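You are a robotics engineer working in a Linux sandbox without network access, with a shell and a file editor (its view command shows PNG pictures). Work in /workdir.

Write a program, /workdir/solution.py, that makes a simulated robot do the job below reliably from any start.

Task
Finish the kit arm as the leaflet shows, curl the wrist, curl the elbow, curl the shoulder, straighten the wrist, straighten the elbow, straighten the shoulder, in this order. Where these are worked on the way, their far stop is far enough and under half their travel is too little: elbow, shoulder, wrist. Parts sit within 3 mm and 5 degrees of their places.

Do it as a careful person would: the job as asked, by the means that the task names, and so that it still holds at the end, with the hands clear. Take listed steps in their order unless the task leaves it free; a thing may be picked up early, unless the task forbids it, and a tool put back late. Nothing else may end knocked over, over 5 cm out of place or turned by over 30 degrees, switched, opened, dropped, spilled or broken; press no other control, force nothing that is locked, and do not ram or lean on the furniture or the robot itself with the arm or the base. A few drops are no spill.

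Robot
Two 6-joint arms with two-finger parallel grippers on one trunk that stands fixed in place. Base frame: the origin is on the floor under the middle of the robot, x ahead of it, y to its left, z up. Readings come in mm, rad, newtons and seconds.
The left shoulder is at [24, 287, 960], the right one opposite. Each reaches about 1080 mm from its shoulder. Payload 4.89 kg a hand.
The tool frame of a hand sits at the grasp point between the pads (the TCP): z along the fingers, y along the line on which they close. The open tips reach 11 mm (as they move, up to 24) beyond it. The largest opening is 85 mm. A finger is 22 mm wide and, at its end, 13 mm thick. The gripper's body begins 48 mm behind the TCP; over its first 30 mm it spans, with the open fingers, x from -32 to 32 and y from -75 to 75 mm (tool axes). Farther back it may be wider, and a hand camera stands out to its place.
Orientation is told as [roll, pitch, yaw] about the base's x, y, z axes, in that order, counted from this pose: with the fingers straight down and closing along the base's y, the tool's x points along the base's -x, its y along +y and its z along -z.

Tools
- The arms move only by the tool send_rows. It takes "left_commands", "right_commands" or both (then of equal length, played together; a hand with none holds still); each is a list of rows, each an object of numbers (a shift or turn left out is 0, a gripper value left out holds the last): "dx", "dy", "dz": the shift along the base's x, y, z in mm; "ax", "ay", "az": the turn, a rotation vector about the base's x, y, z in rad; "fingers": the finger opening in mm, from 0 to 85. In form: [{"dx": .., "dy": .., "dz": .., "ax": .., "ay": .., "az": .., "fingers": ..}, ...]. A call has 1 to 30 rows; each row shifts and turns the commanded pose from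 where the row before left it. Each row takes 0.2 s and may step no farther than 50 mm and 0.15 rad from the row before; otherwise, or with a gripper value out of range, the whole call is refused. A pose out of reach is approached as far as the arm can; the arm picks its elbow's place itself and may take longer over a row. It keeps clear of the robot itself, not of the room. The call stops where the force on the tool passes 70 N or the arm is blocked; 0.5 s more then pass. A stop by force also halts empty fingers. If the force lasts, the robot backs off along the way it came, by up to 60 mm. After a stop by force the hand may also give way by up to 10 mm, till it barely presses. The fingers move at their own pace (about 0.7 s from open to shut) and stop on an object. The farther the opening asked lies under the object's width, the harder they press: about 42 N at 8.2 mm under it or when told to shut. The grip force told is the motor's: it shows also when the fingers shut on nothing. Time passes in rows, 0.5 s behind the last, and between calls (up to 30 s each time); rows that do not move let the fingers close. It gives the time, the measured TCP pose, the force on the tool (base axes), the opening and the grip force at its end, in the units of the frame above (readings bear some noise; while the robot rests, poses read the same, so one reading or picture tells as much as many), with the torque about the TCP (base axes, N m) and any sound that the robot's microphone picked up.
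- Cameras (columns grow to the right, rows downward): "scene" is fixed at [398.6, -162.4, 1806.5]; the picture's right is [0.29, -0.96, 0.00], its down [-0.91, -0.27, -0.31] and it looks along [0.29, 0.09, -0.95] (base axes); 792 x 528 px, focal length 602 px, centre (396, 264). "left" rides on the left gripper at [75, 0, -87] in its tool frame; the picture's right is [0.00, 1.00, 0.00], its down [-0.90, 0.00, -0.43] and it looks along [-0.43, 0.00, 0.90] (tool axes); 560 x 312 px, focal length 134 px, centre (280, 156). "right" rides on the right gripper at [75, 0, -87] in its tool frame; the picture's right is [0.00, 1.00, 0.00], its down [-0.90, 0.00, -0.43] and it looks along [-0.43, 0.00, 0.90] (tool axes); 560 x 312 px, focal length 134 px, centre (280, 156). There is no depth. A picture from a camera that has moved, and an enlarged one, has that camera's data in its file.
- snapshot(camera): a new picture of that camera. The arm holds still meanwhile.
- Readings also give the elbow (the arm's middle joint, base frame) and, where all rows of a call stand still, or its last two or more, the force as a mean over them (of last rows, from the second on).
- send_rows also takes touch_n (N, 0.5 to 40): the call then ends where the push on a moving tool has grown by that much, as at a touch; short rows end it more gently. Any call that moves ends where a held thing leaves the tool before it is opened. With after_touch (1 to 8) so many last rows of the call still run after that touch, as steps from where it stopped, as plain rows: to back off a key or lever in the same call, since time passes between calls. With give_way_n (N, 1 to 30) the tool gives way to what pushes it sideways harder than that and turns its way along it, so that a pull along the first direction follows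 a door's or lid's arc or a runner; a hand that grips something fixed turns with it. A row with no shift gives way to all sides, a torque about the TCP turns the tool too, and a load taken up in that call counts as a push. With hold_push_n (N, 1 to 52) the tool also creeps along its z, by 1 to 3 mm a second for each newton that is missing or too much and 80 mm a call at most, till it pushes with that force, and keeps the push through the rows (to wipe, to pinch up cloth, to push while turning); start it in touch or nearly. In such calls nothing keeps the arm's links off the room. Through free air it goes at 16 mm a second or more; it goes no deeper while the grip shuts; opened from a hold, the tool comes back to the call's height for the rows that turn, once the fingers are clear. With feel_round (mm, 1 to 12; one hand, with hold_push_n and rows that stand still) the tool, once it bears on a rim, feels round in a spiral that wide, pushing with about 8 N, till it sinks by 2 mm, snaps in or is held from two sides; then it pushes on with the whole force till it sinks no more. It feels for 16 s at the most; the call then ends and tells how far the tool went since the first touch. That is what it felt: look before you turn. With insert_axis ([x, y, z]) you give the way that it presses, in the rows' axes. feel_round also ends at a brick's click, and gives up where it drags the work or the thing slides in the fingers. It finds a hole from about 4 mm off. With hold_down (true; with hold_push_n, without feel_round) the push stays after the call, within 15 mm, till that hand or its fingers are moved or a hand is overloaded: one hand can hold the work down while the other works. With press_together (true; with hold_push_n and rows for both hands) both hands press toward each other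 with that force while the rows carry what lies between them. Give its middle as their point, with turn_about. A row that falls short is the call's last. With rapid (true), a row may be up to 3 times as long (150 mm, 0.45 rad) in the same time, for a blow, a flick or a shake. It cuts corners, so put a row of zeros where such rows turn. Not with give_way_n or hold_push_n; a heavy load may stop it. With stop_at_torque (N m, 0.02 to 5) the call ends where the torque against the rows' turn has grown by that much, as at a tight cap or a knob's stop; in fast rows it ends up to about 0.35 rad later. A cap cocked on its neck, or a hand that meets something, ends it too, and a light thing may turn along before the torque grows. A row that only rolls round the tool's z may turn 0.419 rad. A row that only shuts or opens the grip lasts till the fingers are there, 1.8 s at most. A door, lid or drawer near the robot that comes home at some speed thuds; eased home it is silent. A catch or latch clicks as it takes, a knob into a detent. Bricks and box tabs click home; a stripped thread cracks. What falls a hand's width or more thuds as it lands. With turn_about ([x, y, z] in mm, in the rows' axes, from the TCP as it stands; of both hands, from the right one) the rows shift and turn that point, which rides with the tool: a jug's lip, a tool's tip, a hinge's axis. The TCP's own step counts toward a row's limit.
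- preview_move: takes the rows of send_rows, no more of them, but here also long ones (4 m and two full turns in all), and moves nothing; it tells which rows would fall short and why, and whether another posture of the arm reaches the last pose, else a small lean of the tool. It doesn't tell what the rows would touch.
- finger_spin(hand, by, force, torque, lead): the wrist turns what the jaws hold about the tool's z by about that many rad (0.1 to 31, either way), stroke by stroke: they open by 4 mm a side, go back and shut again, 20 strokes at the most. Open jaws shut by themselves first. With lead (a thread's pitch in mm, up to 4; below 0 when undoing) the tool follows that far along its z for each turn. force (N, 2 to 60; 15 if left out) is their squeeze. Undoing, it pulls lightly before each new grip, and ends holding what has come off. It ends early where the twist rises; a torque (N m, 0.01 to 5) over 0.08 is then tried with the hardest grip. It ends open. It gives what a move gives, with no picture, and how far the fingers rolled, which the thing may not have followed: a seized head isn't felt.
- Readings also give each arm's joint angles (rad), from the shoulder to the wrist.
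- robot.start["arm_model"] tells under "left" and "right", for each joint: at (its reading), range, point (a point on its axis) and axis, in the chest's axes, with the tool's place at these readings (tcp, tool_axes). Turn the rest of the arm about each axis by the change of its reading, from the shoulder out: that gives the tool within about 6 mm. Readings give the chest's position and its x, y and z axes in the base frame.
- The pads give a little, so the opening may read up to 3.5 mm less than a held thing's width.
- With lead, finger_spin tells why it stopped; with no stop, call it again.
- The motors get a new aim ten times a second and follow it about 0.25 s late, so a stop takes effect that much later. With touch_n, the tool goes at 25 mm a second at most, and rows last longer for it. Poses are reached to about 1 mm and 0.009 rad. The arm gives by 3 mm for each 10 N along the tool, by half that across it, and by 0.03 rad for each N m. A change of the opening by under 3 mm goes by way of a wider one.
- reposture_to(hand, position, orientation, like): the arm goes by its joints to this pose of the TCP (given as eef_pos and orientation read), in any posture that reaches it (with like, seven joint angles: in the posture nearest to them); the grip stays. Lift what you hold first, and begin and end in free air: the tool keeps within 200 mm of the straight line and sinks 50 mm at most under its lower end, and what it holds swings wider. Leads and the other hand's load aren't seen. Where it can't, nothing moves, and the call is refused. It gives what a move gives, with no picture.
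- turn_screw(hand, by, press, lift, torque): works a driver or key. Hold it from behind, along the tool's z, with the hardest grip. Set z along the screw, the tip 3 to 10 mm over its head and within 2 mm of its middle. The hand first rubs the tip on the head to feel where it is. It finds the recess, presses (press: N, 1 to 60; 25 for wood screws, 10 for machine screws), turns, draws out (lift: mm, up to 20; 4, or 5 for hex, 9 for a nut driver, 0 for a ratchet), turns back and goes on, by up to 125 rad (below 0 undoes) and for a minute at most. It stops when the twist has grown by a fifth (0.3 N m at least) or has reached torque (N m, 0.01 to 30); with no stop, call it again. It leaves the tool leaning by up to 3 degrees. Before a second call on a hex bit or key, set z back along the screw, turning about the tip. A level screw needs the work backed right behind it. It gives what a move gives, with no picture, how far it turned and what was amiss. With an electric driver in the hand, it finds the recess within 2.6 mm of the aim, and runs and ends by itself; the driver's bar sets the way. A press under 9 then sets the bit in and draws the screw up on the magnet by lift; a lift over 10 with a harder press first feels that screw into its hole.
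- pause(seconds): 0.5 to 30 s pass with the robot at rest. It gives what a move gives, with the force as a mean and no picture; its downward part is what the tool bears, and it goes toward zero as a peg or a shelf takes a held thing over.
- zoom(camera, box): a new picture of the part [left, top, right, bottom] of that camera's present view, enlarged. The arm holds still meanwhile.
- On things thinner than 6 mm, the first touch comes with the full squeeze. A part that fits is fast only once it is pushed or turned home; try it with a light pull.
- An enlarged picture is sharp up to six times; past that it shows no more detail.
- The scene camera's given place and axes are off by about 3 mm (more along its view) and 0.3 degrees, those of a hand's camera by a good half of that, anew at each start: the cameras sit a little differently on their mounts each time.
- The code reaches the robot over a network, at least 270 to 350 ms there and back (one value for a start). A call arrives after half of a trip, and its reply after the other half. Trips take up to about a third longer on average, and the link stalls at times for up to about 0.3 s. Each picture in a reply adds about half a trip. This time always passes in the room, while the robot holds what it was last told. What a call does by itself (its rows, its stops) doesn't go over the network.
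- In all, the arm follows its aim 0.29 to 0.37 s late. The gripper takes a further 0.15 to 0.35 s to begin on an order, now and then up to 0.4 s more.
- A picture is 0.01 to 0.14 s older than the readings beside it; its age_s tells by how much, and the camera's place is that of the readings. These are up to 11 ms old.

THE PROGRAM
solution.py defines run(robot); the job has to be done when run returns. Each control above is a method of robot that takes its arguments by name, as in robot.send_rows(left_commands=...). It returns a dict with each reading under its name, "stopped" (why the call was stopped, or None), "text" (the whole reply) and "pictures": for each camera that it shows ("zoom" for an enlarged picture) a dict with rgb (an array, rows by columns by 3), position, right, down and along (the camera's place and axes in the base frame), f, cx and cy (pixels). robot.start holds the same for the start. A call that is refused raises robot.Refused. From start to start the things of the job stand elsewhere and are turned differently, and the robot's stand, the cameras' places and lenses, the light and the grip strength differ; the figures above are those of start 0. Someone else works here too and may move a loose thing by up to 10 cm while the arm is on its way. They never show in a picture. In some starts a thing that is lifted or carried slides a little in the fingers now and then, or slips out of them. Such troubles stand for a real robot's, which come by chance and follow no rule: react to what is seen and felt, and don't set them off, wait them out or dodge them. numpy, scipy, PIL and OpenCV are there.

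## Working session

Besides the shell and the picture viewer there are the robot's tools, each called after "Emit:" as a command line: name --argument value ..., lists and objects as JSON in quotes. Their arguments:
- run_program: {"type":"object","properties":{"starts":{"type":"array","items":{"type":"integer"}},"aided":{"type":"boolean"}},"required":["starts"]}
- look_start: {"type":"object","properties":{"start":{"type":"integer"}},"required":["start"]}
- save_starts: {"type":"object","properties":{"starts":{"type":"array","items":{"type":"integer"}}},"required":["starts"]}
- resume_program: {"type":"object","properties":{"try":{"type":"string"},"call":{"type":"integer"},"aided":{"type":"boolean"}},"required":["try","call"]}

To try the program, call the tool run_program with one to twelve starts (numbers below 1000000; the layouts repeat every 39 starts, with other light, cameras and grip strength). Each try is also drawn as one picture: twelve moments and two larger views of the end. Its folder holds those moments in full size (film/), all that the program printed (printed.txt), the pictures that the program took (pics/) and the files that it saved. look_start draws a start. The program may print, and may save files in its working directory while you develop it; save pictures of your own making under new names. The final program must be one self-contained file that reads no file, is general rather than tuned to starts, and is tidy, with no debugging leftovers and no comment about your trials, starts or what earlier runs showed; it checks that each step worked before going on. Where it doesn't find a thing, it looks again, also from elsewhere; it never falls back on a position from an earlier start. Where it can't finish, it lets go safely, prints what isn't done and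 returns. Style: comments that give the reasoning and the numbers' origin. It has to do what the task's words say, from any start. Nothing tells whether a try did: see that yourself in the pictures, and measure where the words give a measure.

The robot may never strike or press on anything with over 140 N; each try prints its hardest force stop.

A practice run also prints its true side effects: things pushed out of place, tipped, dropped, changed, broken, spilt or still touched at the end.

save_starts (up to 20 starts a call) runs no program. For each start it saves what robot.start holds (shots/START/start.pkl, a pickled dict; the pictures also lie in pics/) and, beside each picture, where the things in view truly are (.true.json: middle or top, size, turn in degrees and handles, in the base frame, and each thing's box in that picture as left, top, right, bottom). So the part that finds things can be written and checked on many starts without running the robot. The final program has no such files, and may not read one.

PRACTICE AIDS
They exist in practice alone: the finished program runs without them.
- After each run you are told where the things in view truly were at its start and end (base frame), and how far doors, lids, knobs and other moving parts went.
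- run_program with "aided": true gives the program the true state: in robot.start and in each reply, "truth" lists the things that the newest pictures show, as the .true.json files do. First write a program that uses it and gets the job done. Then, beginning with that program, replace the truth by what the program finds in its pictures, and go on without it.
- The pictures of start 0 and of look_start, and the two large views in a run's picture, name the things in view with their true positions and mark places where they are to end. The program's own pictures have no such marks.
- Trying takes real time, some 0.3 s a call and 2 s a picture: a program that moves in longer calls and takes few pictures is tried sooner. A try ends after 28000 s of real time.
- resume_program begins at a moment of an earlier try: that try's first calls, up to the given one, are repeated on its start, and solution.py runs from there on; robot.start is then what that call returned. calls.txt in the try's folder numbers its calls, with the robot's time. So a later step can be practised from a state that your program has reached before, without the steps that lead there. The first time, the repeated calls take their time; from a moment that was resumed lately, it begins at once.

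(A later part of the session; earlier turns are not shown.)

```bash
cd /workdir; cat src/g_job.py
```

```text
# ---------------------------------------------------------------- the job

REACHABLE = (350, 1000), (-400, 400)        # where the kit is looked for, in the base frame
MAT = (-205, 100), (-275, 250)              # where its parts are laid out, in the kit frame
TABLE = (-215, 140), (-290, 400)            # and where one may roll


class Link(Thing):
    """A link of the kit arm. widths: front to back and side to side, where it is gripped."""

    def __init__(self, name, shape, parent, height, travel, grip_height, widths):
        super().__init__(shape, shift(z=height), parent)
        self.name, self.travel, self.grip_height, self.widths = name, travel * DEG, grip_height, widths

    @property
    def angle(self):
        return math.atan2(self.pose[2, 1], self.pose[1, 1])

    @angle.setter
    def angle(self, angle):
        self.pose = shift(*self.pose[:3, 3]) @ turn(x=angle)


class Part(Thing):
    """A loose part and its seat on a host.

    rank: how many catches hold once it and the parts before it are home; 0 if it just lies in its seat.
    entry: mm above the seat at which it is clear of the host. push: the most it is pressed with (N).
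    spare: how far (mm) the fingers have to be free to go on past the seat. Below 0 they may stop short,
    for the sake of a deeper grip; the part then sinks the rest and is pressed home from above.
    top: the height at which the finger tips then bear on it, and their gap.
    """

    def __init__(self, name, shape, colour, host, seat, rank, grip_height, entry, push, spare, top, two_way=True):
        super().__init__(shape, np.eye(4))
        self.name, self.colour, self.host, self.rank, self.grip_height = name, colour, host, rank, grip_height
        self.entry, self.push, self.spare, self.top = entry, push, spare, top
        self.alike = [np.eye(4), turn(z=math.pi)] if two_way else [np.eye(4)]     # turns that change nothing
        self.seats = [seat @ same for same in self.alike]
        self.grips = part_grips(self)
        self.known = False

    def rests(self, step):
        """Ways it may lie, step degrees apart: from upright over its side or its end to upside down."""
        angles = np.arange(step, 180, step) * DEG
        turns = [np.eye(4), turn(x=math.pi)] + [turn(x=angle) for angle in angles] + [turn(y=angle) for angle in angles]
        return [lying(self.shape, pose) for pose in turns]

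    def over(self, place):
        """The pose straight above that place from which, or to which, it travels."""
        height = carry(inv(self.host.root().pose) @ place, self.shape.box)[:, 2].min()
        return moved(place, [0, 0, max(CRUISE - height, self.entry + TRAVEL_ROOM)])

    def in_seat(self, distance=2.4, angle=4):
        """The task allows 3 mm and 5 degrees; the rest is left for the error of measuring."""
        return self.known and any(near(self.world(), self.host.world() @ seat, distance, angle * DEG) for seat in self.seats)


def lying(shape, pose):
    """The turned shape with its middle over the origin and its lowest corner at z = 0."""
    corners = carry(pose, shape.box)
    return moved(pose, -np.r_[corners[:, :2].mean(0), corners[:, 2].min()])


def around(point, reach):
    return (point[0] - reach, point[0] + reach), (point[1] - reach, point[1] + reach)


class Job:
    def __init__(self, controls):
        self.robot = robot = Robot(controls)
        self.scene, self.backdrop = Camera(robot, "scene"), None       # and its first picture of the table
        self.hands = [Hand(robot, "left"), Hand(robot, "right")]
        self.hand = self.hands[0]                   # the one at work; the other is parked
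        self.kit = kit = Thing(PLATE, np.eye(4))
        # Heights of the pivots and travels from stop to stop, as measured on the kit.
        shoulder = Link("shoulder", UPPER_ARM, kit, 85, 30, 40, (26.3, 45))
        elbow = Link("elbow", FOREARM, shoulder, 85, 80, 33, (19, 33))
        wrist = Link("wrist", CUP, elbow, 70, 50, 17, (29.8, 22.3))
        self.links = [shoulder, elbow, wrist]
        across = turn(z=-90 * DEG)                  # this puts the board's yellow strip at the yellow mark
        # The catches of the boards take 10 to 14 N, those on the arm up to 9.
        battery = Part("battery", BATTERY, (40, 150, 80), kit, shift(40, 105, 6.5) @ across, rank=0,
                       grip_height=16, entry=13, push=9, spare=-3, top=(19, 0))
        board = Part("servo board", BOARD, (40, 40, 40), kit, shift(-35, 105, 12.1) @ across, rank=1,
                     grip_height=9.3, entry=10, push=24, spare=1, top=(18.7, 0), two_way=False)
        receiver = Part("receiver", RECEIVER, (180, 50, 45), board, shift(6, 0, 12.6), rank=2,
                        grip_height=9.3, entry=10, push=24, spare=-2.5, top=(15.1, 0))
        servo = Part("claw servo", SERVO, (110, 60, 170), wrist, shift(z=17.5) @ across, rank=3,
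                     grip_height=21, entry=14, push=14, spare=2, top=(25.4, 10))
        claw = Part("claw", CLAW, (200, 200, 200), servo, shift(z=17.5), rank=4,
                    grip_height=17, entry=18, push=14, spare=2, top=(52, 12))
        self.parts = [battery, board, receiver, servo, claw]           # in the leaflet's order
        self.room = [Thing(FURNITURE, np.eye(4), kit), Thing(NEIGHBOURS, np.eye(4), kit)]
        self.moves = ([(f"curl the {link.name}", link, link.travel) for link in (wrist, elbow, shoulder)]
                      + [(f"straighten the {link.name}", link, 0.) for link in (wrist, elbow, shoulder)])
        self.moves_made = 0

    def is_fast(self, part):
        return 0 < part.rank <= self.robot.catches

    def is_home(self, part):
        return part.in_seat() and (self.is_fast(part) or not part.rank)

    def on_arm(self, thing):
        return thing.rides_on(self.links[0])

    def seen(self, *but):
        """The things whose places are known, without what the hand holds."""
        things = [self.kit, *self.links, *(part for part in self.parts if part.known)]
        return [thing for thing in things if thing not in but and thing is not self.hand.load]

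    def obstacles(self, *but):
        for part in self.parts:
            part.doubt = 0. if part.in_seat() else 3.
        # A part that is missing may yet sit on top of the kit's arm, in the way of the hands.
        ghosts = [Thing(part.shape, part.seats[0], part.host) for part in self.parts
                  if not part.known and self.on_arm(part.host)]
        return self.seen(*but) + ghosts + self.room

    def choices(self):
        """Both hands with a cost, so that they do not take turns for nothing."""
        return [(.8 * (hand is not self.hand and self.hand.kit_pose is not None), hand) for hand in self.hands]

    # ------------------------------------------------------------ getting about

    def park_both(self):
        """The hands start high above everything, so they go straight apart."""
        for hand in self.hands:
            hand.follow(sweep(hand, hand.aim, hand.park, 45))

    def way(self, stops, gaps):
        """The poses, row by row, of a clear way through the stops; or None."""
        hand, poses = self.hand, []
        load = carry(hand.load.pose, hand.load.shape.box) if hand.load else None
        if stops[1:-1] and clearance(hand, stops[1:-1], hand.gap, self.obstacles(), load).min() < TRAVEL_ROOM:
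            return None
        for start, goal in zip(stops, stops[1:]):
            corners = route(hand, start, goal, gaps, self.obstacles(), load)
            if not corners:
                return None
            for a, b in zip(corners, corners[1:]):
                if not near(a, b, .01, 1e-4):
                    poses += sweep(hand, a, b, 32 if hand.load else 42) + [b]      # a still row keeps the corner
        return poses or stops[-1:]

    def travel(self, goal, fingers=None):
        hand = self.hand
        gaps = {hand.gap, fingers or hand.gap}
        ways = [self.way([hand.aim, goal], gaps)]
        low, high = sorted((hand.aim, goal), key=lambda pose: pose[2, 3])
        if hand.load and high[2, 3] - low[2, 3] > 100:       # a load is better turned where it can't fall far
            ways.append(self.way([hand.aim, moved(high, low[:3, 3] - high[:3, 3]), goal], gaps))
        if not any(ways):
            ways = [self.way([hand.aim, hand.park, goal], gaps)]
        if not any(ways):
            raise Trouble(f"there is no clear way for the {hand.name} hand")
        hand.follow(min(filter(None, ways), key=lambda way: sum(pose[2, 3] - DESK_HEIGHT for pose in way)), fingers=fingers)

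    def use(self, hand):
        if hand is not self.hand:
            self.travel(self.hand.park, 85)
            self.hand = hand
            if hand.kit_pose is not None:
                self.kit.pose = hand.kit_pose
        if hand.kit_pose is None:
            self.survey()

    def stand_before(self, point, distance, heading=0., lean=0., hands=None):
        """Brings a camera to where it sees the point (kit frame), and returns that camera."""
        heading += math.atan2(self.kit.pose[1, 0], self.kit.pose[0, 0])
        for hand in hands or sorted(self.hands, key=lambda hand: hand is not self.hand):
            pose = vantage(hand, carry(self.kit.pose, point), distance, heading, lean, self.obstacles())
            if pose is not None:
                if not hands:
                    self.use(hand)
                self.travel(pose, 85)
                return hand.camera
        raise Trouble("no camera can be brought there")

    # ------------------------------------------------------------ finding things

    def find_kit(self):
        """Looks for the kit with the scene camera, and failing that with those of the hands."""
        frame, kit = shift(z=DESK_HEIGHT), self.kit
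        corners = [(x, y, DESK_HEIGHT) for x, y in itertools.product(*REACHABLE)]
        views = [hand.camera.look(corners) for hand in self.hands]
        self.park_both()
        for view in [self.scene.look(corners, 60)] + views:
            results = []
            for _, kit.pose in scan([view], frame, REACHABLE, PLATE, [np.eye(4)], (200, 160, 100), cell=3.)[:4]:
                results.append((fit(self.seen(), [view], {kit: (10, 10, 10, 0, 0, 4)}, reach=9), kit.pose))
            share, kit.pose = max(results, key=lambda result: result[0])
            if share > .5:
                return
        raise Trouble("the kit is not to be seen")

    def survey(self):
        """Measures the kit and the mount of the working hand's camera together, from three sides.

        The fingers are in the pictures too, and have the last word on where the camera sits.
        """
        hand, kit, views = self.hand, self.kit, []
        fingers = Thing(finger_ends(85), np.eye(4), hand, screened=False)
        for distance, heading in (300, 0), (190, 70 * DEG), (190, -70 * DEG):
            camera = self.stand_before([-10, 85, 10], distance, heading, hands=[hand])
            views.append(camera.look(carry(kit.pose, block(0, 75, 160, 170, 6, 18))))
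            if len(views) == 1:                      # the scene camera leaves the kit up to 10 mm off
                offsets = itertools.product(range(-12, 13, 3), repeat=2)
                choose(kit, [kit.pose @ shift(x, y) for x, y in offsets], views, [kit], self.seen())
            views.append(camera.look(fingers.corners(), 4))
            free = {kit: (5, 5, 5, 0, 0, 1), camera: (2, 2, 4, .2, .2, .1), fingers: (.7, .7, .2, 0, 0, 0)}
            share = fit([kit, fingers], views, free, self.seen(), reach=3.5)
            camera.pose, fingers.pose = inv(fingers.pose) @ camera.pose, np.eye(4)
        if share < .45:
            raise Trouble("the kit does not look as it should")
        hand.kit_pose = kit.pose

    def cover(self, camera, area):
        """Enlarged pictures of the area (kit frame) and of what sticks out of it, some 200 mm square each."""
        cuts = [np.linspace(low - 35, high + 35, math.ceil((high - low + 70) / 210) + 1) for low, high in area]
        return [camera.look(carry(self.kit.pose, [(x, y, 10) for x in xs for y in ys]), 5)
                for xs in zip(cuts[0], cuts[0][1:]) for ys in zip(cuts[1], cuts[1][1:])]

    def refine(self, part, views, spreads, reach):
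        """Fits a loose part, with spreads about level axes through its middle."""
        pivot = Thing(None, shift(*carry(part.world(), part.shape.middle)))
        part.attach(pivot)
        share = fit([part], views, {pivot: spreads}, self.seen(part), reach)
        part.attach(self.kit)
        return share

    def search(self, part, views, area, rests, spreads=(3, 3, .3, 0, 0, 6), floor=0., keep=8):
        """The likely places of the part as (merit, pose in the kit frame), best first.

        The merit adds the scan's score to the fit's support: over 1 for the part, mostly under 0.85 for others.
        """
        before, found = (part.pose, part.parent), []
        frame = self.kit.pose @ shift(z=floor)
        for score, pose in scan(views, frame, area, part.shape, rests, part.colour, self.seen(part))[:keep]:
            view = min(views, key=lambda view: view.off_centre(carry(pose, part.shape.middle)))
            part.pose, part.parent = pose, None
            found.append((score + self.refine(part, [view], spreads, 3), part.pose))
        part.pose, part.parent = before
        return sorted(found, key=lambda match: -match[0])

    def table_picture(self):
        return self.scene.look(carry(self.kit.pose, [(x, y, 0) for x, y in itertools.product(*TABLE)]), 40)

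    def take_stock(self):
        """Finds all parts, so that none is knocked over while another is fetched."""
        self.backdrop, views = self.table_picture(), self.cover(self.scene, MAT)
        for part in self.parts:
            merit, pose = self.search(part, views, MAT, [np.eye(4)])[0]
            if merit > 1.:
                part.pose, part.parent, part.known = pose, self.kit, True
        for part in self.parts:
            if not part.known:
                with contextlib.suppress(Trouble):   # it is looked for again when its turn comes
                    self.locate(part)

    def changed_areas(self):
        """The places on the table that the scene camera shows otherwise than at first, with pictures of them."""
        self.travel(self.hand.park, 85)
        spots = carry(inv(self.kit.pose), changes(self.backdrop, self.table_picture(), self.kit.pose[2, 3] + 10))
        areas = [around(spot, 25) for spot in spots if all(low < at < high for at, (low, high) in zip(spot, TABLE))]
        return [(self.cover(self.scene, area), area) for area in areas[:14]]

    def outlooks(self, part):
        """Lists of pictures and the areas that they show, from ever other sides."""
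        yield self.changed_areas()
        if part.parent:
            last = carry(inv(self.kit.pose), part.world()[:3, 3])
            area = np.clip(around(last, 130), np.array(TABLE)[:, :1], np.array(TABLE)[:, 1:])
            yield [(self.cover(self.stand_before([*area.mean(1), 0], 400), area), area)]
< truncated lines 278-379 >
...0))
        # Lying as it will sit, it can be gripped as its seat asks.
        return [(k / 4 + abs(angle + 90) / 90,
                 self.kit.pose @ shift(*spot) @ turn(z=angle * DEG) @ lying(part.shape, attitude))
                for k, spot in enumerate(spots[:3]) for angle in range(-270, 90, 45) for attitude in attitudes]

    def plan(self, part):
        """A grip and where it takes the part: to its seat (told too) or else to a better place on the mat.

        A part that has toppled is first set upright, since a slanting grip on its corner bears little pressing.
        One that is upside down can't be turned over in one grip, and is leant so far over that it tips.
        """
        here = part.world()
        seats = [(0, part.host.world() @ seat @ shift(z=-part.spare)) for seat in part.seats]
        upright = self.free_places(part, [np.eye(4)])
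        if here[2, 2] > .9:
            aims = [seats, upright]
        elif here[2, 2] > -.4:
            aims = [upright, seats]
        else:
            aims = [self.free_places(part, [turn(*np.multiply(axis, side * lean * DEG)) for side in (-1, 1)])
                    for lean in (65, 78) for axis in ((0, 1), (1, 0))]
        for goals, slack in itertools.product(aims + [self.free_places(part, [here])], (12, 7)):
            plan = plan_transfer(self.choices(), part, goals, self.obstacles(part), slack)
            if plan:
                return (*plan, next((seat for seat, (_, goal) in zip(part.seats, seats) if goal is plan[1]), None))
        part.known = False                           # perhaps it was measured wrongly
        raise Trouble(f"there is no way to grip the {part.name}")

    def approach(self, part):
        """Brings the open hand before a grip on the part, and returns the plan for it."""
        for _ in range(5):
            grip, goal, seat = self.plan(part)
            planned = part.world()
            self.use(grip.hand)
            if near(planned, part.world(), 2, 4 * DEG):      # a hand's first survey may move the kit
                self.travel(planned @ grip.pose @ BACK, grip.opening)
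                if not self.confirm(part):
                    raise Trouble(f"the {part.name} is no longer where it was")
                if near(planned, part.world(), 2.5, 5 * DEG):
                    return grip, goal, seat
        raise Trouble(f"the {part.name} looks different each time")

    def pick_up(self, part, grip):
        hand, tool = self.hand, part.world() @ grip.pose
        part.known = False                           # till it is safely in the hand
        hand.follow(line(hand.aim, tool @ shift(z=-40), 10) + line(tool @ shift(z=-40), tool @ shift(z=-3), 5), touch_n=6)
        hand.settle(tool)
        hand.set_fingers(0)
        if abs(hand.gap - grip.width) > 3:           # the pads give a little
            hand.set_fingers(grip.opening)
            raise Trouble(f"the fingers did not close on the {part.name}")
        # The pads square and centre the part; along them it stays where the hand met it.
        part.pose, part.parent = moved(inv(grip.pose), (inv(hand.pose) @ tool)[:3, 3] * [1, 0, 1]), hand
        part.known, hand.load, hand.opening = True, part, grip.opening
        seated = part.in_seat()
        stopped = hand.send(line(hand.aim, part.over(part.world()) @ inv(part.pose), 5), touch_n=8)
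        held_down = bool(stopped) and seated and hand.holds()          # it withstands a light pull
        self.robot.catches = part.rank if held_down else min(self.robot.catches, part.rank - 1)
        if stopped:
            self.let_go()
            part.attach(part.host if held_down else self.kit)
            part.known = held_down
            raise Trouble(f"the {part.name} did not come up")

    def measure_load(self, part):
        """Measures the held part, which may have slid down, and its host in one picture."""
        hand = self.hand
        if hand.gap < 4:
            raise Trouble(f"the {part.name} is no longer in the fingers")
        views = [hand.camera.look(np.vstack([part.corners(), (part.host.world() @ part.seats[0])[:3, 3]]), 20)]
        pads = Thing(None, shift(z=tip_reach(hand.gap) - 5), hand)
        part.attach(pads)
        slides = np.arange(-2, 14, 2)
        choose(pads, [moved(pads.pose, -down * hand.pose[2, :3]) for down in slides], views, [part], self.seen(),
               .005 * abs(slides))
        share = fit([part, *self.seen()], views, {pads: (.7, .3, 2, .5, .7, .5), **self.freedom(part.host)})
        part.attach(hand)
        if share < .35:
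            raise Trouble(f"the {part.name} does not hang in the fingers as it should")

    def press(self, part, up, depth):
        """Lowers the hand in steps of 3 mm (6 N when it bears) till the part is fast or its force is reached."""
        hand = self.hand
        tare, lowest = hand.force, hand.pose[:3, 3] @ up - depth
        for _ in range(16):
            hand.send(line(hand.aim, moved(hand.aim, -min(3, hand.pose[:3, 3] @ up - lowest) * up), 1.5))
            push = (hand.force - tare) @ up
            if self.is_fast(part) or push > part.push or hand.pose[:3, 3] @ up < lowest + .5:
                break
        if push > 6:
            hand.send([moved(hand.aim, (push - 3) / 2 * up)])          # the arm gives 1 mm for 2 N

    def lower_in(self, part, seat):
        """Lowers the held part into its seat, and tells whether it is so far in that it can be let go."""
        def height():
            return (inv(seat) @ part.world())[2, 3]

        hand, up, lowest = self.hand, seat[:3, 2], -8 if part.rank else -part.spare
        self.press(part, up, height() - lowest)
        if not self.is_fast(part) and height() > 4.5 and not self.on_arm(part.host):
            # It stands on a rim. The kit's joints would give way to this search; the plate does not.
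            hand.send([hand.aim] * 3, hold_push_n=10, feel_round=2, insert_axis=[*map(float, -up)])
            hand.aim = hand.pose
        return self.is_fast(part) or height() < 4.5

    def insert(self, part, seat):
        """A part that is in is never pulled back: if it jams, it takes its host along."""
        def above(height):
            return part.host.world() @ seat @ shift(z=height) @ inv(part.pose)

        hand = self.hand
        self.travel(part.over(part.host.world() @ seat @ shift(z=-part.spare)) @ inv(part.pose))
        # What the camera tells least well lies along the tool's x, so further tries go aside that way.
        for aside in 0, 2, -2:
            if not near(hand.aim, above(part.entry + TRAVEL_ROOM), 3, DEG):
                hand.go(above(part.entry + TRAVEL_ROOM), stride=6)
            self.measure_load(part)
            goal = moved(above(part.entry), aside * hand.pose[:3, 0] * [1, 1, 0])
            hand.go(goal, stride=5)
            hand.settle(goal)
            if self.lower_in(part, part.host.world() @ seat):
                self.let_go()
                if not self.check_seat(part, hand.camera):
                    raise Trouble(f"the {part.name} does not sit in its place")
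                return
        hand.go(above(part.entry + TRAVEL_ROOM), stride=6)
        raise Trouble(f"the {part.name} does not go in")

    def push_home(self, part):
        """Presses on a part that sits loose in its seat. Free of the grip, it finds its own way in."""
        part = [other for other in self.parts if other.known and other.rides_on(part)][-1]      # or on what it carries
        grip = plan_push(self.choices(), part, self.obstacles(part))
        if not grip:
            return
        self.use(hand := grip.hand)
        self.travel(part.world() @ grip.pose @ BACK, grip.opening)
        if self.check_seat(part, hand.camera):
            start, up = hand.aim, part.host.world()[:3, 2]
            above = moved(part.world() @ grip.pose, 6 * up)
            hand.go(above, stride=7, fingers=grip.width)
            hand.settle(above)
            self.press(part, up, 14)
            hand.follow(line(hand.aim, above, 6) + line(above, start, 15))
            hand.set_fingers(grip.opening)
            self.check_seat(part, hand.camera)
        if not part.known:
            raise Trouble(f"the {part.name} does not sit in its place")

    def set_down(self, part, goal):
        """The table is felt for from 16 mm up, since the part may have slid down in the fingers."""
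        hand, tool = self.hand, goal @ inv(part.pose)
        self.travel(part.over(goal) @ inv(part.pose))
        hand.go(moved(tool, [0, 0, 16]), stride=10)
        hand.send(line(hand.aim, moved(tool, [0, 0, -10]), 1.5), touch_n=2.5)
        self.let_go()
        part.pose = inv(self.kit.pose) @ goal
        part.known = goal[2, 2] > .99                # otherwise it may have tipped over

    def let_go(self):
        hand = self.hand
        hand.load.attach(self.kit)
        hand.load = None
        hand.set_fingers(hand.opening)
        hand.go(hand.aim @ BACK, stride=15)

    def free_hand(self):
        """After trouble: sets down what the hand still holds, and gets it clear."""
        hand, part = self.hand, self.hand.load
        if part and hand.holds():
            for _, goal in sorted(self.free_places(part, [np.eye(4)]), key=lambda place: place[0]):
                tool = goal @ inv(part.pose)
                if clearance(hand, [tool, tool @ BACK], hand.opening, self.obstacles()).min() > -1:
                    try:
                        return self.set_down(part, goal)
                    except Trouble as trouble:
                        print(trouble)
                        break
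        if hand.load:
            if hand.holds():                         # it is put on whatever lies under it
                hand.send(line(hand.aim, moved(hand.aim, [0, 0, self.kit.pose[2, 3] - hand.aim[2, 3]]), 4), touch_n=3)
                hand.set_fingers(hand.opening)
            part.attach(self.kit)
            part.known, hand.load = False, None
        if clearance(hand, hand.aim, hand.gap, self.obstacles())[0] < 2 * TRAVEL_ROOM:
            hand.send(line(hand.aim, hand.aim @ BACK, 15), touch_n=15)

    # ------------------------------------------------------------ the steps

    def advance(self, part):
        """Takes a part one step nearer to its place."""
        if not part.known:
            return self.locate(part)
        if part.in_seat(6, 10):
            self.push_home(part)
        if not self.is_home(part):
            grip, goal, seat = self.approach(part)
            self.pick_up(part, grip)
            self.set_down(part, goal) if seat is None else self.insert(part, seat)

    def check_parts(self):
        """Looks at all seats once more, and tells whether all parts are home."""
        battery, board, receiver, servo, claw = self.parts
        camera = self.stand_before([0, 105, 15], 230)
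        for part in battery, board, receiver:
            self.check_seat(part, camera)
        self.straighten()
        if not self.check_seat(claw, self.hand.camera):      # the claw hides most of the servo
            self.check_seat(servo, self.hand.camera)
        return all(map(self.is_home, self.parts))

    def assemble(self):
        """Fits the parts in the leaflet's order, and goes back to any that has come loose."""
        troubles, upset = Counter(), False
        for _ in range(80):
            part = next(itertools.filterfalse(self.is_home, self.parts), None)
            try:
                if not part:
                    if self.check_parts():
                        return
                elif upset and self.on_arm(part.host):       # the kit's arm may have been pushed
                    upset = False
                    self.straighten()
                else:
                    upset = False
                    self.advance(part)
            except Trouble as trouble:
                print(trouble)
                self.free_hand()
                upset = True
                troubles[str(trouble)] += 1
                if troubles[str(trouble)] > 4:
                    break
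        raise Trouble("the kit could not be finished")

    def swing(self, link, goal):
        """Grips the link and leads it round its pivot, as far toward the goal as one grip allows."""
        plan = plan_bend(self.choices(), link, goal, self.obstacles())
        if not plan:
            raise Trouble(f"there is no way to grip the {link.name}")
        (hand, grip, width, opening), angle = plan
        self.use(hand)
        pivot = link.world()
        self.travel(pivot @ grip @ BACK, opening)
        hand.go(pivot @ grip, stride=6, touch_n=5)
        hand.settle(pivot @ grip)
        hand.set_fingers(width - 5)                  # about 25 N
        try:
            if abs(hand.gap - width) > 4:
                raise Trouble(f"the fingers did not close on the {link.name}")
            held, by = inv(pivot) @ hand.aim, angle - link.angle
            by += math.copysign(OVERSHOOT, by) * (angle == goal)
            steps = np.linspace(0, by, math.ceil(abs(by) / (3.5 * DEG)) + 1)[1:]
            hand.send([pivot @ turn(x=step) @ held for step in steps], touch_n=18)
            link.angle = angle
        finally:
            hand.set_fingers(opening)
        hand.go(link.world() @ grip @ BACK, stride=12)

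    def bend(self, link, goal):
        for _ in range(6):
            try:
                self.swing(link, goal)
            except Trouble as trouble:
                print(trouble)
                self.free_hand()
            self.measure_arm()
            if abs(link.angle - goal) < 2.5 * DEG:
                return
        if abs(link.angle - goal) > .15 * link.travel:
            raise Trouble(f"the {link.name} stands at {link.angle / DEG:.0f} degrees")

    def straighten(self):
        """Measures the kit's arm, and puts back any joint that has been pushed out of line."""
        self.measure_arm()
        for link in reversed(self.links):
            if link.angle > 3.5 * DEG:
                self.bend(link, 0.)

    def work(self):
        self.find_kit()
        self.take_stock()
        for _ in range(2):                           # once more if a part has come off on the way
            self.moves_made = 0
            self.assemble()
            for _, link, goal in self.moves:
                self.bend(link, goal)
                self.moves_made += 1
            if self.check_parts():
                return

    def left_to_do(self):
        return ([f"fit the {part.name}" for part in self.parts if not self.is_home(part)]
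                + [name for name, _, _ in self.moves[self.moves_made:]])


def run(robot):
    job = Job(robot)
    for step in job.work, job.free_hand, lambda: job.travel(job.hand.park, 85):
        try:
            step()
        except Trouble as trouble:
            print(f"stopped: {trouble}")
    print("not done: " + ", ".join(job.left_to_do()) if job.left_to_do() else "done")
```

```bash
cd /workdir; sed -n 276,382p src/g_job.py
```

```text
            area = np.clip(around(last, 130), np.array(TABLE)[:, :1], np.array(TABLE)[:, 1:])
            yield [(self.cover(self.stand_before([*area.mean(1), 0], 400), area), area)]
        for y, heading in (0, 0), (120, -50 * DEG), (-120, 50 * DEG):
            yield [(self.cover(self.stand_before([-50, y, 0], 480, heading), TABLE), TABLE)]

    def locate(self, part):
        """Finds a part that may lie anywhere and anyhow."""
        part.known, rejected = False, []
        seat = carry(inv(self.kit.pose) @ part.host.world() @ part.seats[0], part.shape.middle)
        if part.parent and norm(carry(inv(self.kit.pose) @ part.world(), part.shape.middle) - seat) < 40:
            if self.inspect(part, seat, seat[2] - part.shape.middle[2]):
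                return
        for outlook in self.outlooks(part):
            matches = [match for views, area in outlook
                       for match in self.search(part, views, area, part.rests(90), (3, 3, 5, 3, 3, 6), keep=5)]
            tried = len(rejected)
            for merit, pose in sorted(matches, key=lambda match: -match[0]):
                place = carry(pose, part.shape.middle)
                if merit > .6 and len(rejected) < tried + 3 and all(norm(place - other) > 20 for other in rejected):
                    if self.inspect(part, place):
                        return
                    rejected.append(place)
        raise Trouble(f"the {part.name} is not to be seen")

    def inspect(self, part, place, floor=0.):
        """Looks for the part closely at that place (kit frame), from two sides, and tells whether it is there."""
        spot, others = [carry(self.kit.pose, place)], self.seen(part)
        views = [self.stand_before(place, 230, heading * DEG).look(spot, 55) for heading in (-35, 45)]
        before, results = (part.pose, part.parent), []
        for rest in part.rests(30):
            for _, pose in self.search(part, views[:1], around(place, 20), [rest], (3, 3, 3, 6, 6, 6), floor, keep=2):
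                # It may lie on something; the second picture tells how far along the first one's line of sight.
                part.parent, pose = None, self.kit.pose @ pose
                sight = views[0].eye()[:3, 3] - carry(pose, part.shape.middle)
                choose(part, [moved(pose, up * sight / sight[2]) for up in range(-3, 25, 3)], views, [part], others)
                share = self.refine(part, views, (3, 3, 3, 8, 8, 6), 3)
                # More edges borne out are more proof. What hovers over all else, or sinks into it, can't be.
                edges = sum(found.count for found in find_edges([part], views, others, .4))
                gap = min(thing.shape.distance(carry(inv(thing.world()), part.corners()), np.zeros(64)).min()
                          for thing in others + self.room[:1])
                results.append((edges * (share - .3 - .05 * max(gap - 2, -gap - 4, 0)), share, part.pose))
        _, share, pose = max(results, key=lambda result: result[0])
        part.pose = pose
        # The neighbours have parts of the same shapes in other colours.
        part.known = share > .45 and max(coloured(part, view) for view in views) > .1
        if not part.known:
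            part.pose, part.parent = before
        elif part.in_seat(6, 10):
            part.attach(part.host)
        return part.known

    def confirm(self, part):
        """Measures the part from just above its grip, and tells whether it is still there."""
        view = self.hand.camera.look(part.corners(), 14)
        before = inv(self.kit.pose) @ part.world()
        corners = carry(before, part.shape.box)
        area, floor = around(corners.mean(0), 10), corners[:, 2].min()
        merit, pose = self.search(part, [view], area, [lying(part.shape, before)], floor=floor)[0]
        part.known = merit > .9
        if part.known:
            part.pose, part.parent = nearest([pose @ same for same in part.alike], before), self.kit
        return part.known

    def freedom(self, host):
        """How far the kit and the joints under the host may be off when they are seen again."""
        free = {link: (0, 0, 0, 1.5, 0, 0) for link in self.links if host.rides_on(link)}
        return {self.kit: (.6, .6, 0, 0, 0, .15), **free}

    def check_seat(self, part, camera):
        """Measures the part at its seat, and tells whether it is there. A catch leaves it no play."""
        part.pose, part.parent = nearest(part.seats, inv(part.host.world()) @ part.world()), part.host
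        play = {} if self.is_fast(part) else {part: (1, 1, 1, 2, 2, 2)}
        views = [camera.look(part.corners(), 18)]
        share = fit([part, *self.seen(part)], views, {**play, **self.freedom(part)})
        part.known = share > .3 and evidence(part, views, self.seen(part)) > .15
        return part.known

    def measure_arm(self):
        """Measures the three joints from the front, where their angles show best."""
        riders = [thing for thing in self.seen() if self.on_arm(thing)]
        points = np.vstack([thing.corners() for thing in riders])
        middle = carry(inv(self.kit.pose), (points.min(0) + points.max(0)) / 2)
        camera = self.stand_before(middle, 300, lean=45 * DEG)
        views = [camera.look(np.vstack([thing.corners() for thing in things]), 20)
                 for things in (riders[:2], riders[1:])]
        for link in self.links:                      # from the foot up, since each carries the next
            poses = [shift(*link.pose[:3, 3]) @ turn(x=angle) for angle in np.arange(0, link.travel + .02, 2 * DEG)]
            own = [link] if link is not self.links[-1] else riders[2:]
            choose(link, poses, views, own, [self.kit])
            fit(own, views, {link: (0, 0, 0, 2, 0, 0)}, [self.kit])
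        if fit(riders + [self.kit], views, self.freedom(self.links[-1])) < .35:
            raise Trouble("the kit's arm does not look as it should")

    # ------------------------------------------------------------ handling the parts

    def free_places(self, part, attitudes):
        """Goals (cost, pose) on the mat, with the part turned in one of these ways, from which it is gripped anew."""
        here = carry(inv(self.kit.pose), part.world()[:3, 3])
        spots = [(-135, y, 0) for y in range(-210, 181, 65)] + [(x, -180, 0) for x in (-55, 20)]
        spots = [spot for spot in spots if all(
            thing.shape.distance(carry(inv(thing.world()) @ self.kit.pose, [spot]), np.zeros(1))[0] > 48
            for thing in self.seen(part))]
        # Near the robot both arms can come from straight above.
        spots.sort(key=lambda spot: norm(here - spot) + 2 * max(norm(carry(self.kit.pose, spot)[:2]) - 650, 0))
        # Lying as it will sit, it can be gripped as its seat asks.
        return [(k / 4 + abs(angle + 90) / 90,
                 self.kit.pose @ shift(*spot) @ turn(z=angle * DEG) @ lying(part.shape, attitude))
```

```bash
cd /workdir; cat src/a_frames.py src/b_shapes.py
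```

```text
"""Finishes the kit arm and works its three joints from stop to stop.

Things are found by sliding their outlines over the pictures, and measured by fitting their edges.
Grips and paths are chosen by trying many against a model of the robot and of what stands around it.
"""
import contextlib
import itertools
import math
import re
from collections import Counter, namedtuple

import cv2
import numpy as np
from scipy.spatial import ConvexHull
from scipy.spatial.transform import Rotation

DEG = math.pi / 180
inv = np.linalg.inv
norm = np.linalg.norm


class Trouble(Exception):
    """A step did not work; the text tells what was seen or felt."""


# ---------------------------------------------------------------- frames
# A pose is a 4 x 4 matrix. Lengths are in mm, angles in rad.

def shift(x=0., y=0., z=0.):
    pose = np.eye(4)
    pose[:3, 3] = x, y, z
    return pose


def turn(x=0., y=0., z=0.):
    pose = np.eye(4)
    pose[:3, :3] = Rotation.from_rotvec([x, y, z]).as_matrix()
    return pose


def carry(pose, points):
    return np.asarray(points, float) @ pose[:3, :3].T + pose[:3, 3]


def moved(pose, by):
    """The pose shifted along the base's axes."""
    return shift(*by) @ pose


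def step_between(a, b):
    """Shift and rotation vector, in the base's axes, that take pose a to pose b."""
    return b[:3, 3] - a[:3, 3], Rotation.from_matrix(b[:3, :3] @ a[:3, :3].T).as_rotvec()


def near(a, b, distance, angle):
    way, spin = step_between(a, b)
    return norm(way) < distance and norm(spin) < angle


def nearest(poses, other):
    """That one of the poses which is turned least from the other."""
    return min(poses, key=lambda pose: norm(step_between(pose, other)[1]))


def line(a, b, stride, swing=.13, fewest=1):
    """Poses from a (left out) to b, at most stride mm and swing rad apart."""
    way, spin = step_between(a, b)
    count = max(fewest, math.ceil(norm(way) / stride), math.ceil(norm(spin) / swing))
    share = np.arange(1, count + 1)[:, None] / count
    poses = np.tile(np.eye(4), (count, 1, 1))
    poses[:, :3, :3] = Rotation.from_rotvec(share * spin).as_matrix() @ a[:3, :3]
    poses[:, :3, 3] = a[:3, 3] + share * way
    return list(poses)


FINGERS_DOWN = turn(y=math.pi)     # the tool's axes at orientation [0, 0, 0]

# ---------------------------------------------------------------- shapes

def rect(x, y, length, width, z):
    return [(x + a * length / 2, y + b * width / 2, z) for a, b in ((-1, -1), (1, -1), (1, 1), (-1, 1))]


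def block(x, y, length, width, low, high):
    return rect(x, y, length, width, low) + rect(x, y, length, width, high)


def circle(radius, corners):
    return [(radius * math.cos(a), radius * math.sin(a)) for a in np.arange(corners) * 2 * math.pi / corners]


def drum(x, y, radius, low, high, corners=20):
    return [(x + a, y + b, z) for a, b in circle(radius, corners) for z in (low, high)]


def walls(x, y, length, width, thick, low, high):
    return [solid for s in (-1, 1) for solid in (
        block(x + s * (length - thick) / 2, y, thick, width, low, high),
        block(x, y + s * (width - thick) / 2, length, thick, low, high))]


def cheeks(inner, outer, *ends):
    """The two side plates of a link; each end is a disc (height, radius) about the x axis."""
    return [[(s * x, a, z + b) for z, radius in ends for a, b in circle(radius, 20) for x in (inner, outer)]
            for s in (-1, 1)]


def pillow(length, width, height, radius):
    """A block with all its edges rounded."""
    ball = np.array([v for v in itertools.product((0, .42, 1), repeat=3) if max(v) == 1])
    core = np.array([length, width, height]) / 2 - radius
    corner = core + radius * ball / norm(ball, axis=1)[:, None]
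    return np.vstack([corner * signs for signs in itertools.product((-1, 1), repeat=3)]) + [0, 0, height / 2]


class Shape:
    """Convex solids and flat marks on them, with points sampled along all their edges."""

    def __init__(self, solids, marks=(), spacing=1.):
        self.solids = [np.array(solid, float) for solid in solids]
        self.marks = [np.array(mark, float) for mark in marks]
        self.planes = []
        edges = []
        for corners in self.solids:
            hull = ConvexHull(corners)
            self.planes.append(np.unique(hull.equations.round(5), axis=0))
            for face, k in itertools.product(range(len(hull.simplices)), range(3)):
                other = hull.neighbors[face, k]
                sides = hull.equations[[face, other], :3]
                if face < other and sides[0] @ sides[1] < .9999:
                    edges.append((*corners[np.delete(hull.simplices[face], k)], sides))
        for corners in self.marks:                   # listed anticlockwise, seen from outside
            out = np.cross(corners[1] - corners[0], corners[2] - corners[1])
            edges += [(a, b, np.array([out, out]) / norm(out)) for a, b in zip(corners, np.roll(corners, -1, 0))]
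        samples = []
        for a, b, sides in edges:
            length = norm(b - a)
            count = max(1, round(length / spacing))
            samples += [(a + (b - a) * (k + .5) / count, (b - a) / length, sides, length / count / spacing)
                        for k in range(count)]
        self.points, self.tangents, self.sides, self.weights = map(np.array, zip(*samples))
        # An edge that bends by under 35 degrees belongs to a round face and shows only as an outline.
        bend = (self.sides[:, 0] * self.sides[:, 1]).sum(1)
        self.sharp = (bend < math.cos(35 * DEG)) | (bend > .99995)
        # The box around the shape reaches down to the origin: pins too thin to draw stand there.
        corners = np.vstack(self.solids)
        self.low, self.high = corners.min(0).clip(None, [np.inf, np.inf, 0]), corners.max(0)
        self.middle, self.size = (self.low + self.high) / 2, self.high - self.low
        self.bounds = np.array([(solid.min(0), solid.max(0)) for solid in self.solids])
        self.box = np.array(list(itertools.product(*np.linspace(self.low, self.high, 4).T)))

    def hides(self, eye, points):
        """Which of the points lie behind a solid, seen from the eye (all in the shape's frame)."""
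        hidden = np.zeros(len(points), bool)
        for planes in self.planes:
            out = points @ planes[:, :3].T + planes[:, 3] + .15       # a point on a face is outside
            rate = (eye - points) @ planes[:, :3].T + 1e-9
            cross = -out / rate
            hidden |= np.where(rate < 0, cross, 0).max(1) < np.where(rate > 0, cross, 1).min(1).clip(None, 1)
        return hidden

    def distance(self, points, radii):
        """How far each ball is from the shape (below 0: in it); beyond 25 mm, from the box around it."""
        def from_box(low, high, points):
            out = np.maximum(np.maximum(low - points, points - high), 0)
            return np.sqrt(np.einsum("...i,...i", out, out))

        gaps = from_box(self.low, self.high, points) - radii
        close = gaps < 25
        if close.any():
            points, radii = points[close], radii[close]
            each = from_box(self.bounds[:, None, 0], self.bounds[:, None, 1], points) - radii
            for k in np.flatnonzero(each.min(1) < 25):
                beyond = (self.planes[k][:, :3] @ points.T + self.planes[k][:, 3:]).max(0)
                each[k] = np.where(beyond < 0, beyond - radii, np.maximum(each[k], beyond - radii))
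            gaps[close] = each.min(0)
        return gaps

    def edges_seen(self, eye):
        """Which samples show as an edge from the eye (in the shape's frame)."""
        sight = eye - self.points
        facing = (self.sides * sight[:, None]).sum(2) / norm(sight, axis=1)[:, None]
        seen = np.where(self.sharp, facing.max(1) > .1, facing.prod(1) < 0)
        seen[seen] = ~self.hides(eye, self.points[seen])
        return seen


class Thing:
    """A shape at a pose, told in the frame of its parent: another thing, a hand, or the base (None)."""

    def __init__(self, shape, pose, parent=None, screened=True):
        self.shape, self.pose, self.parent = shape, pose, parent
        self.known = True
        self.screened = screened                     # whether the fingers may hide it
        self.doubt = 0.                              # mm of room that the fingers leave it beyond the usual

    def world(self, view=None):
        return self.pose if self.parent is None else self.parent.world(view) @ self.pose

    def attach(self, parent):
        self.pose, self.parent = inv(parent.world()) @ self.world(), parent

    def corners(self):
        return carry(self.world(), self.shape.box)

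    def root(self):
        return self.parent.root() if self.parent else self

    def rides_on(self, other):
        return self is other or isinstance(self.parent, Thing) and self.parent.rides_on(other)


# The kit's sizes were measured in close pictures taken from many sides.
# Kit frame: origin on the table under the arm, x along the joints' axes and away from the
# table's front edge, y toward the end of the plate that carries the tray.
PLATE = Shape(
    [block(0, 45, 159.7, 229.8, 0, 6.5), block(-35, 105, 53.6, 71.7, 6.5, 9.6)]      # plate, white board
    + [block(-35 + s * 18, 105, 4.5, 43.5, 9.6, 18.1) for s in (-1, 1)]               # its two sockets
    + walls(40, 105, 44.1, 75.1, 3, 6.5, 15.1)                                        # battery tray
    + [drum(0, 0, 50, 6.5, 10.2, 48), drum(0, 0, 42.9, 10.2, 55.4, 48), block(0, 0, 33, 19, 55.4, 95)],
    [rect(-35, 139, 24, 4, 9.7)], spacing=1.5)                                        # yellow mark
# Each link has its origin on its own pivot and stands upright along z.
UPPER_ARM = Shape(cheeks(18.5, 22, (0, 17), (59, 12))
                  + [block(0, 0, 37, 25, 27, 56), block(0, 0, 23.4, 17.3, 56, 94)], spacing=1.5)
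FOREARM = Shape(cheeks(13, 16, (0, 11), (44, 9))
                + [block(0, 0, 26, 16, 20, 53), block(0, 0, 14, 11.5, 53, 76.5)], spacing=1.5)
CUP = Shape(cheeks(8.4, 11, (0, 6.9), (8, 6.9)) + [block(0, 0, 22.3, 29.7, 12.6, 17.5)]
            + walls(0, 0, 19.1, 29.8, 3, 17.5, 26.9), spacing=.7)
# Each loose part has its origin under its middle, x along its length and z up as it is mounted.
BATTERY = Shape([pillow(68, 37, 19, 5.3)], [rect(s * 20, 0, 6.1, 27.15, 19.2) for s in (-1, 1)])
BOARD = Shape([block(0, 0, 59.7, 45.8, 8.5, 10.1)]
              + [solid for s in (-1, 1) for solid in (
                  block(6, s * 6.35, 31.8, 4.6, 10.1, 18.7),                          # sockets
                  drum(-20.1, s * 11, 3.9, 10.1, 18),                                 # capacitors
                  block(0, s * 18, 40.6, 2.5, 6, 8.5))],                              # pin strips
              [rect(-27.9, 0, 3.4, 24.1, 10.6)])                                      # yellow strip
RECEIVER = Shape([block(0, 0, 36, 16, 8.5, 10.1), block(0, 0, 17.7, 9.9, 10.1, 15.1)]
                 + [block(s * 14.1, 0, 4, 6, 10.1, 11.1) for s in (-1, 1)], spacing=.7)
SERVO = Shape([block(0, 0, 23, 12.25, 0, 25.4), drum(0, 0, 2.5, 25.4, 31.3)],
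              [[(s * x, -s * 6.2, z) for x, z, _ in rect(0, 17.6, 16.2, 9.2, 0)] for s in (-1, 1)], spacing=.7)
CLAW = Shape([block(0, 0, 30.2, 19.1, 0, 13.9), block(0, 0, 34.3, 19.2, 13.9, 23)]
             + [solid for s in (-1, 1) for solid in (
                 rect(s * 11.6, 0, 8.9, 11.8, 23) + rect(s * 9.1, 0, 4.2, 8.2, 52),
                 block(s * 6.9, 0, 1, 7, 40.3, 51.6))], spacing=.7)

# What the hands keep off, in the kit frame and with some 10 mm to spare: the table, the wall behind
# it, the leaflet that leans back in front of that wall, and the tall work at the next place.
FURNITURE = Shape([block(55, 450, 570, 1520, -700, 0), block(520, 0, 400, 3000, -700, 1500),
                   rect(215, 0, 220, 520, 0) + rect(255, 0, 140, 520, 275), block(55, 800, 570, 760, 0, 330)],
                  spacing=500)
NEIGHBOURS = Shape([block(55, 345, 570, 150, 0, 42)], spacing=500)                    # its small parts
# The robot's trunk and the feet of its arms, in the base frame and with 30 mm to spare.
TRUNK = Shape([block(-50, 0, 500, 1100, 0, 880)] + [drum(60, y, 100, 880, 1040, 12) for y in (-420, 420)], spacing=500)
```

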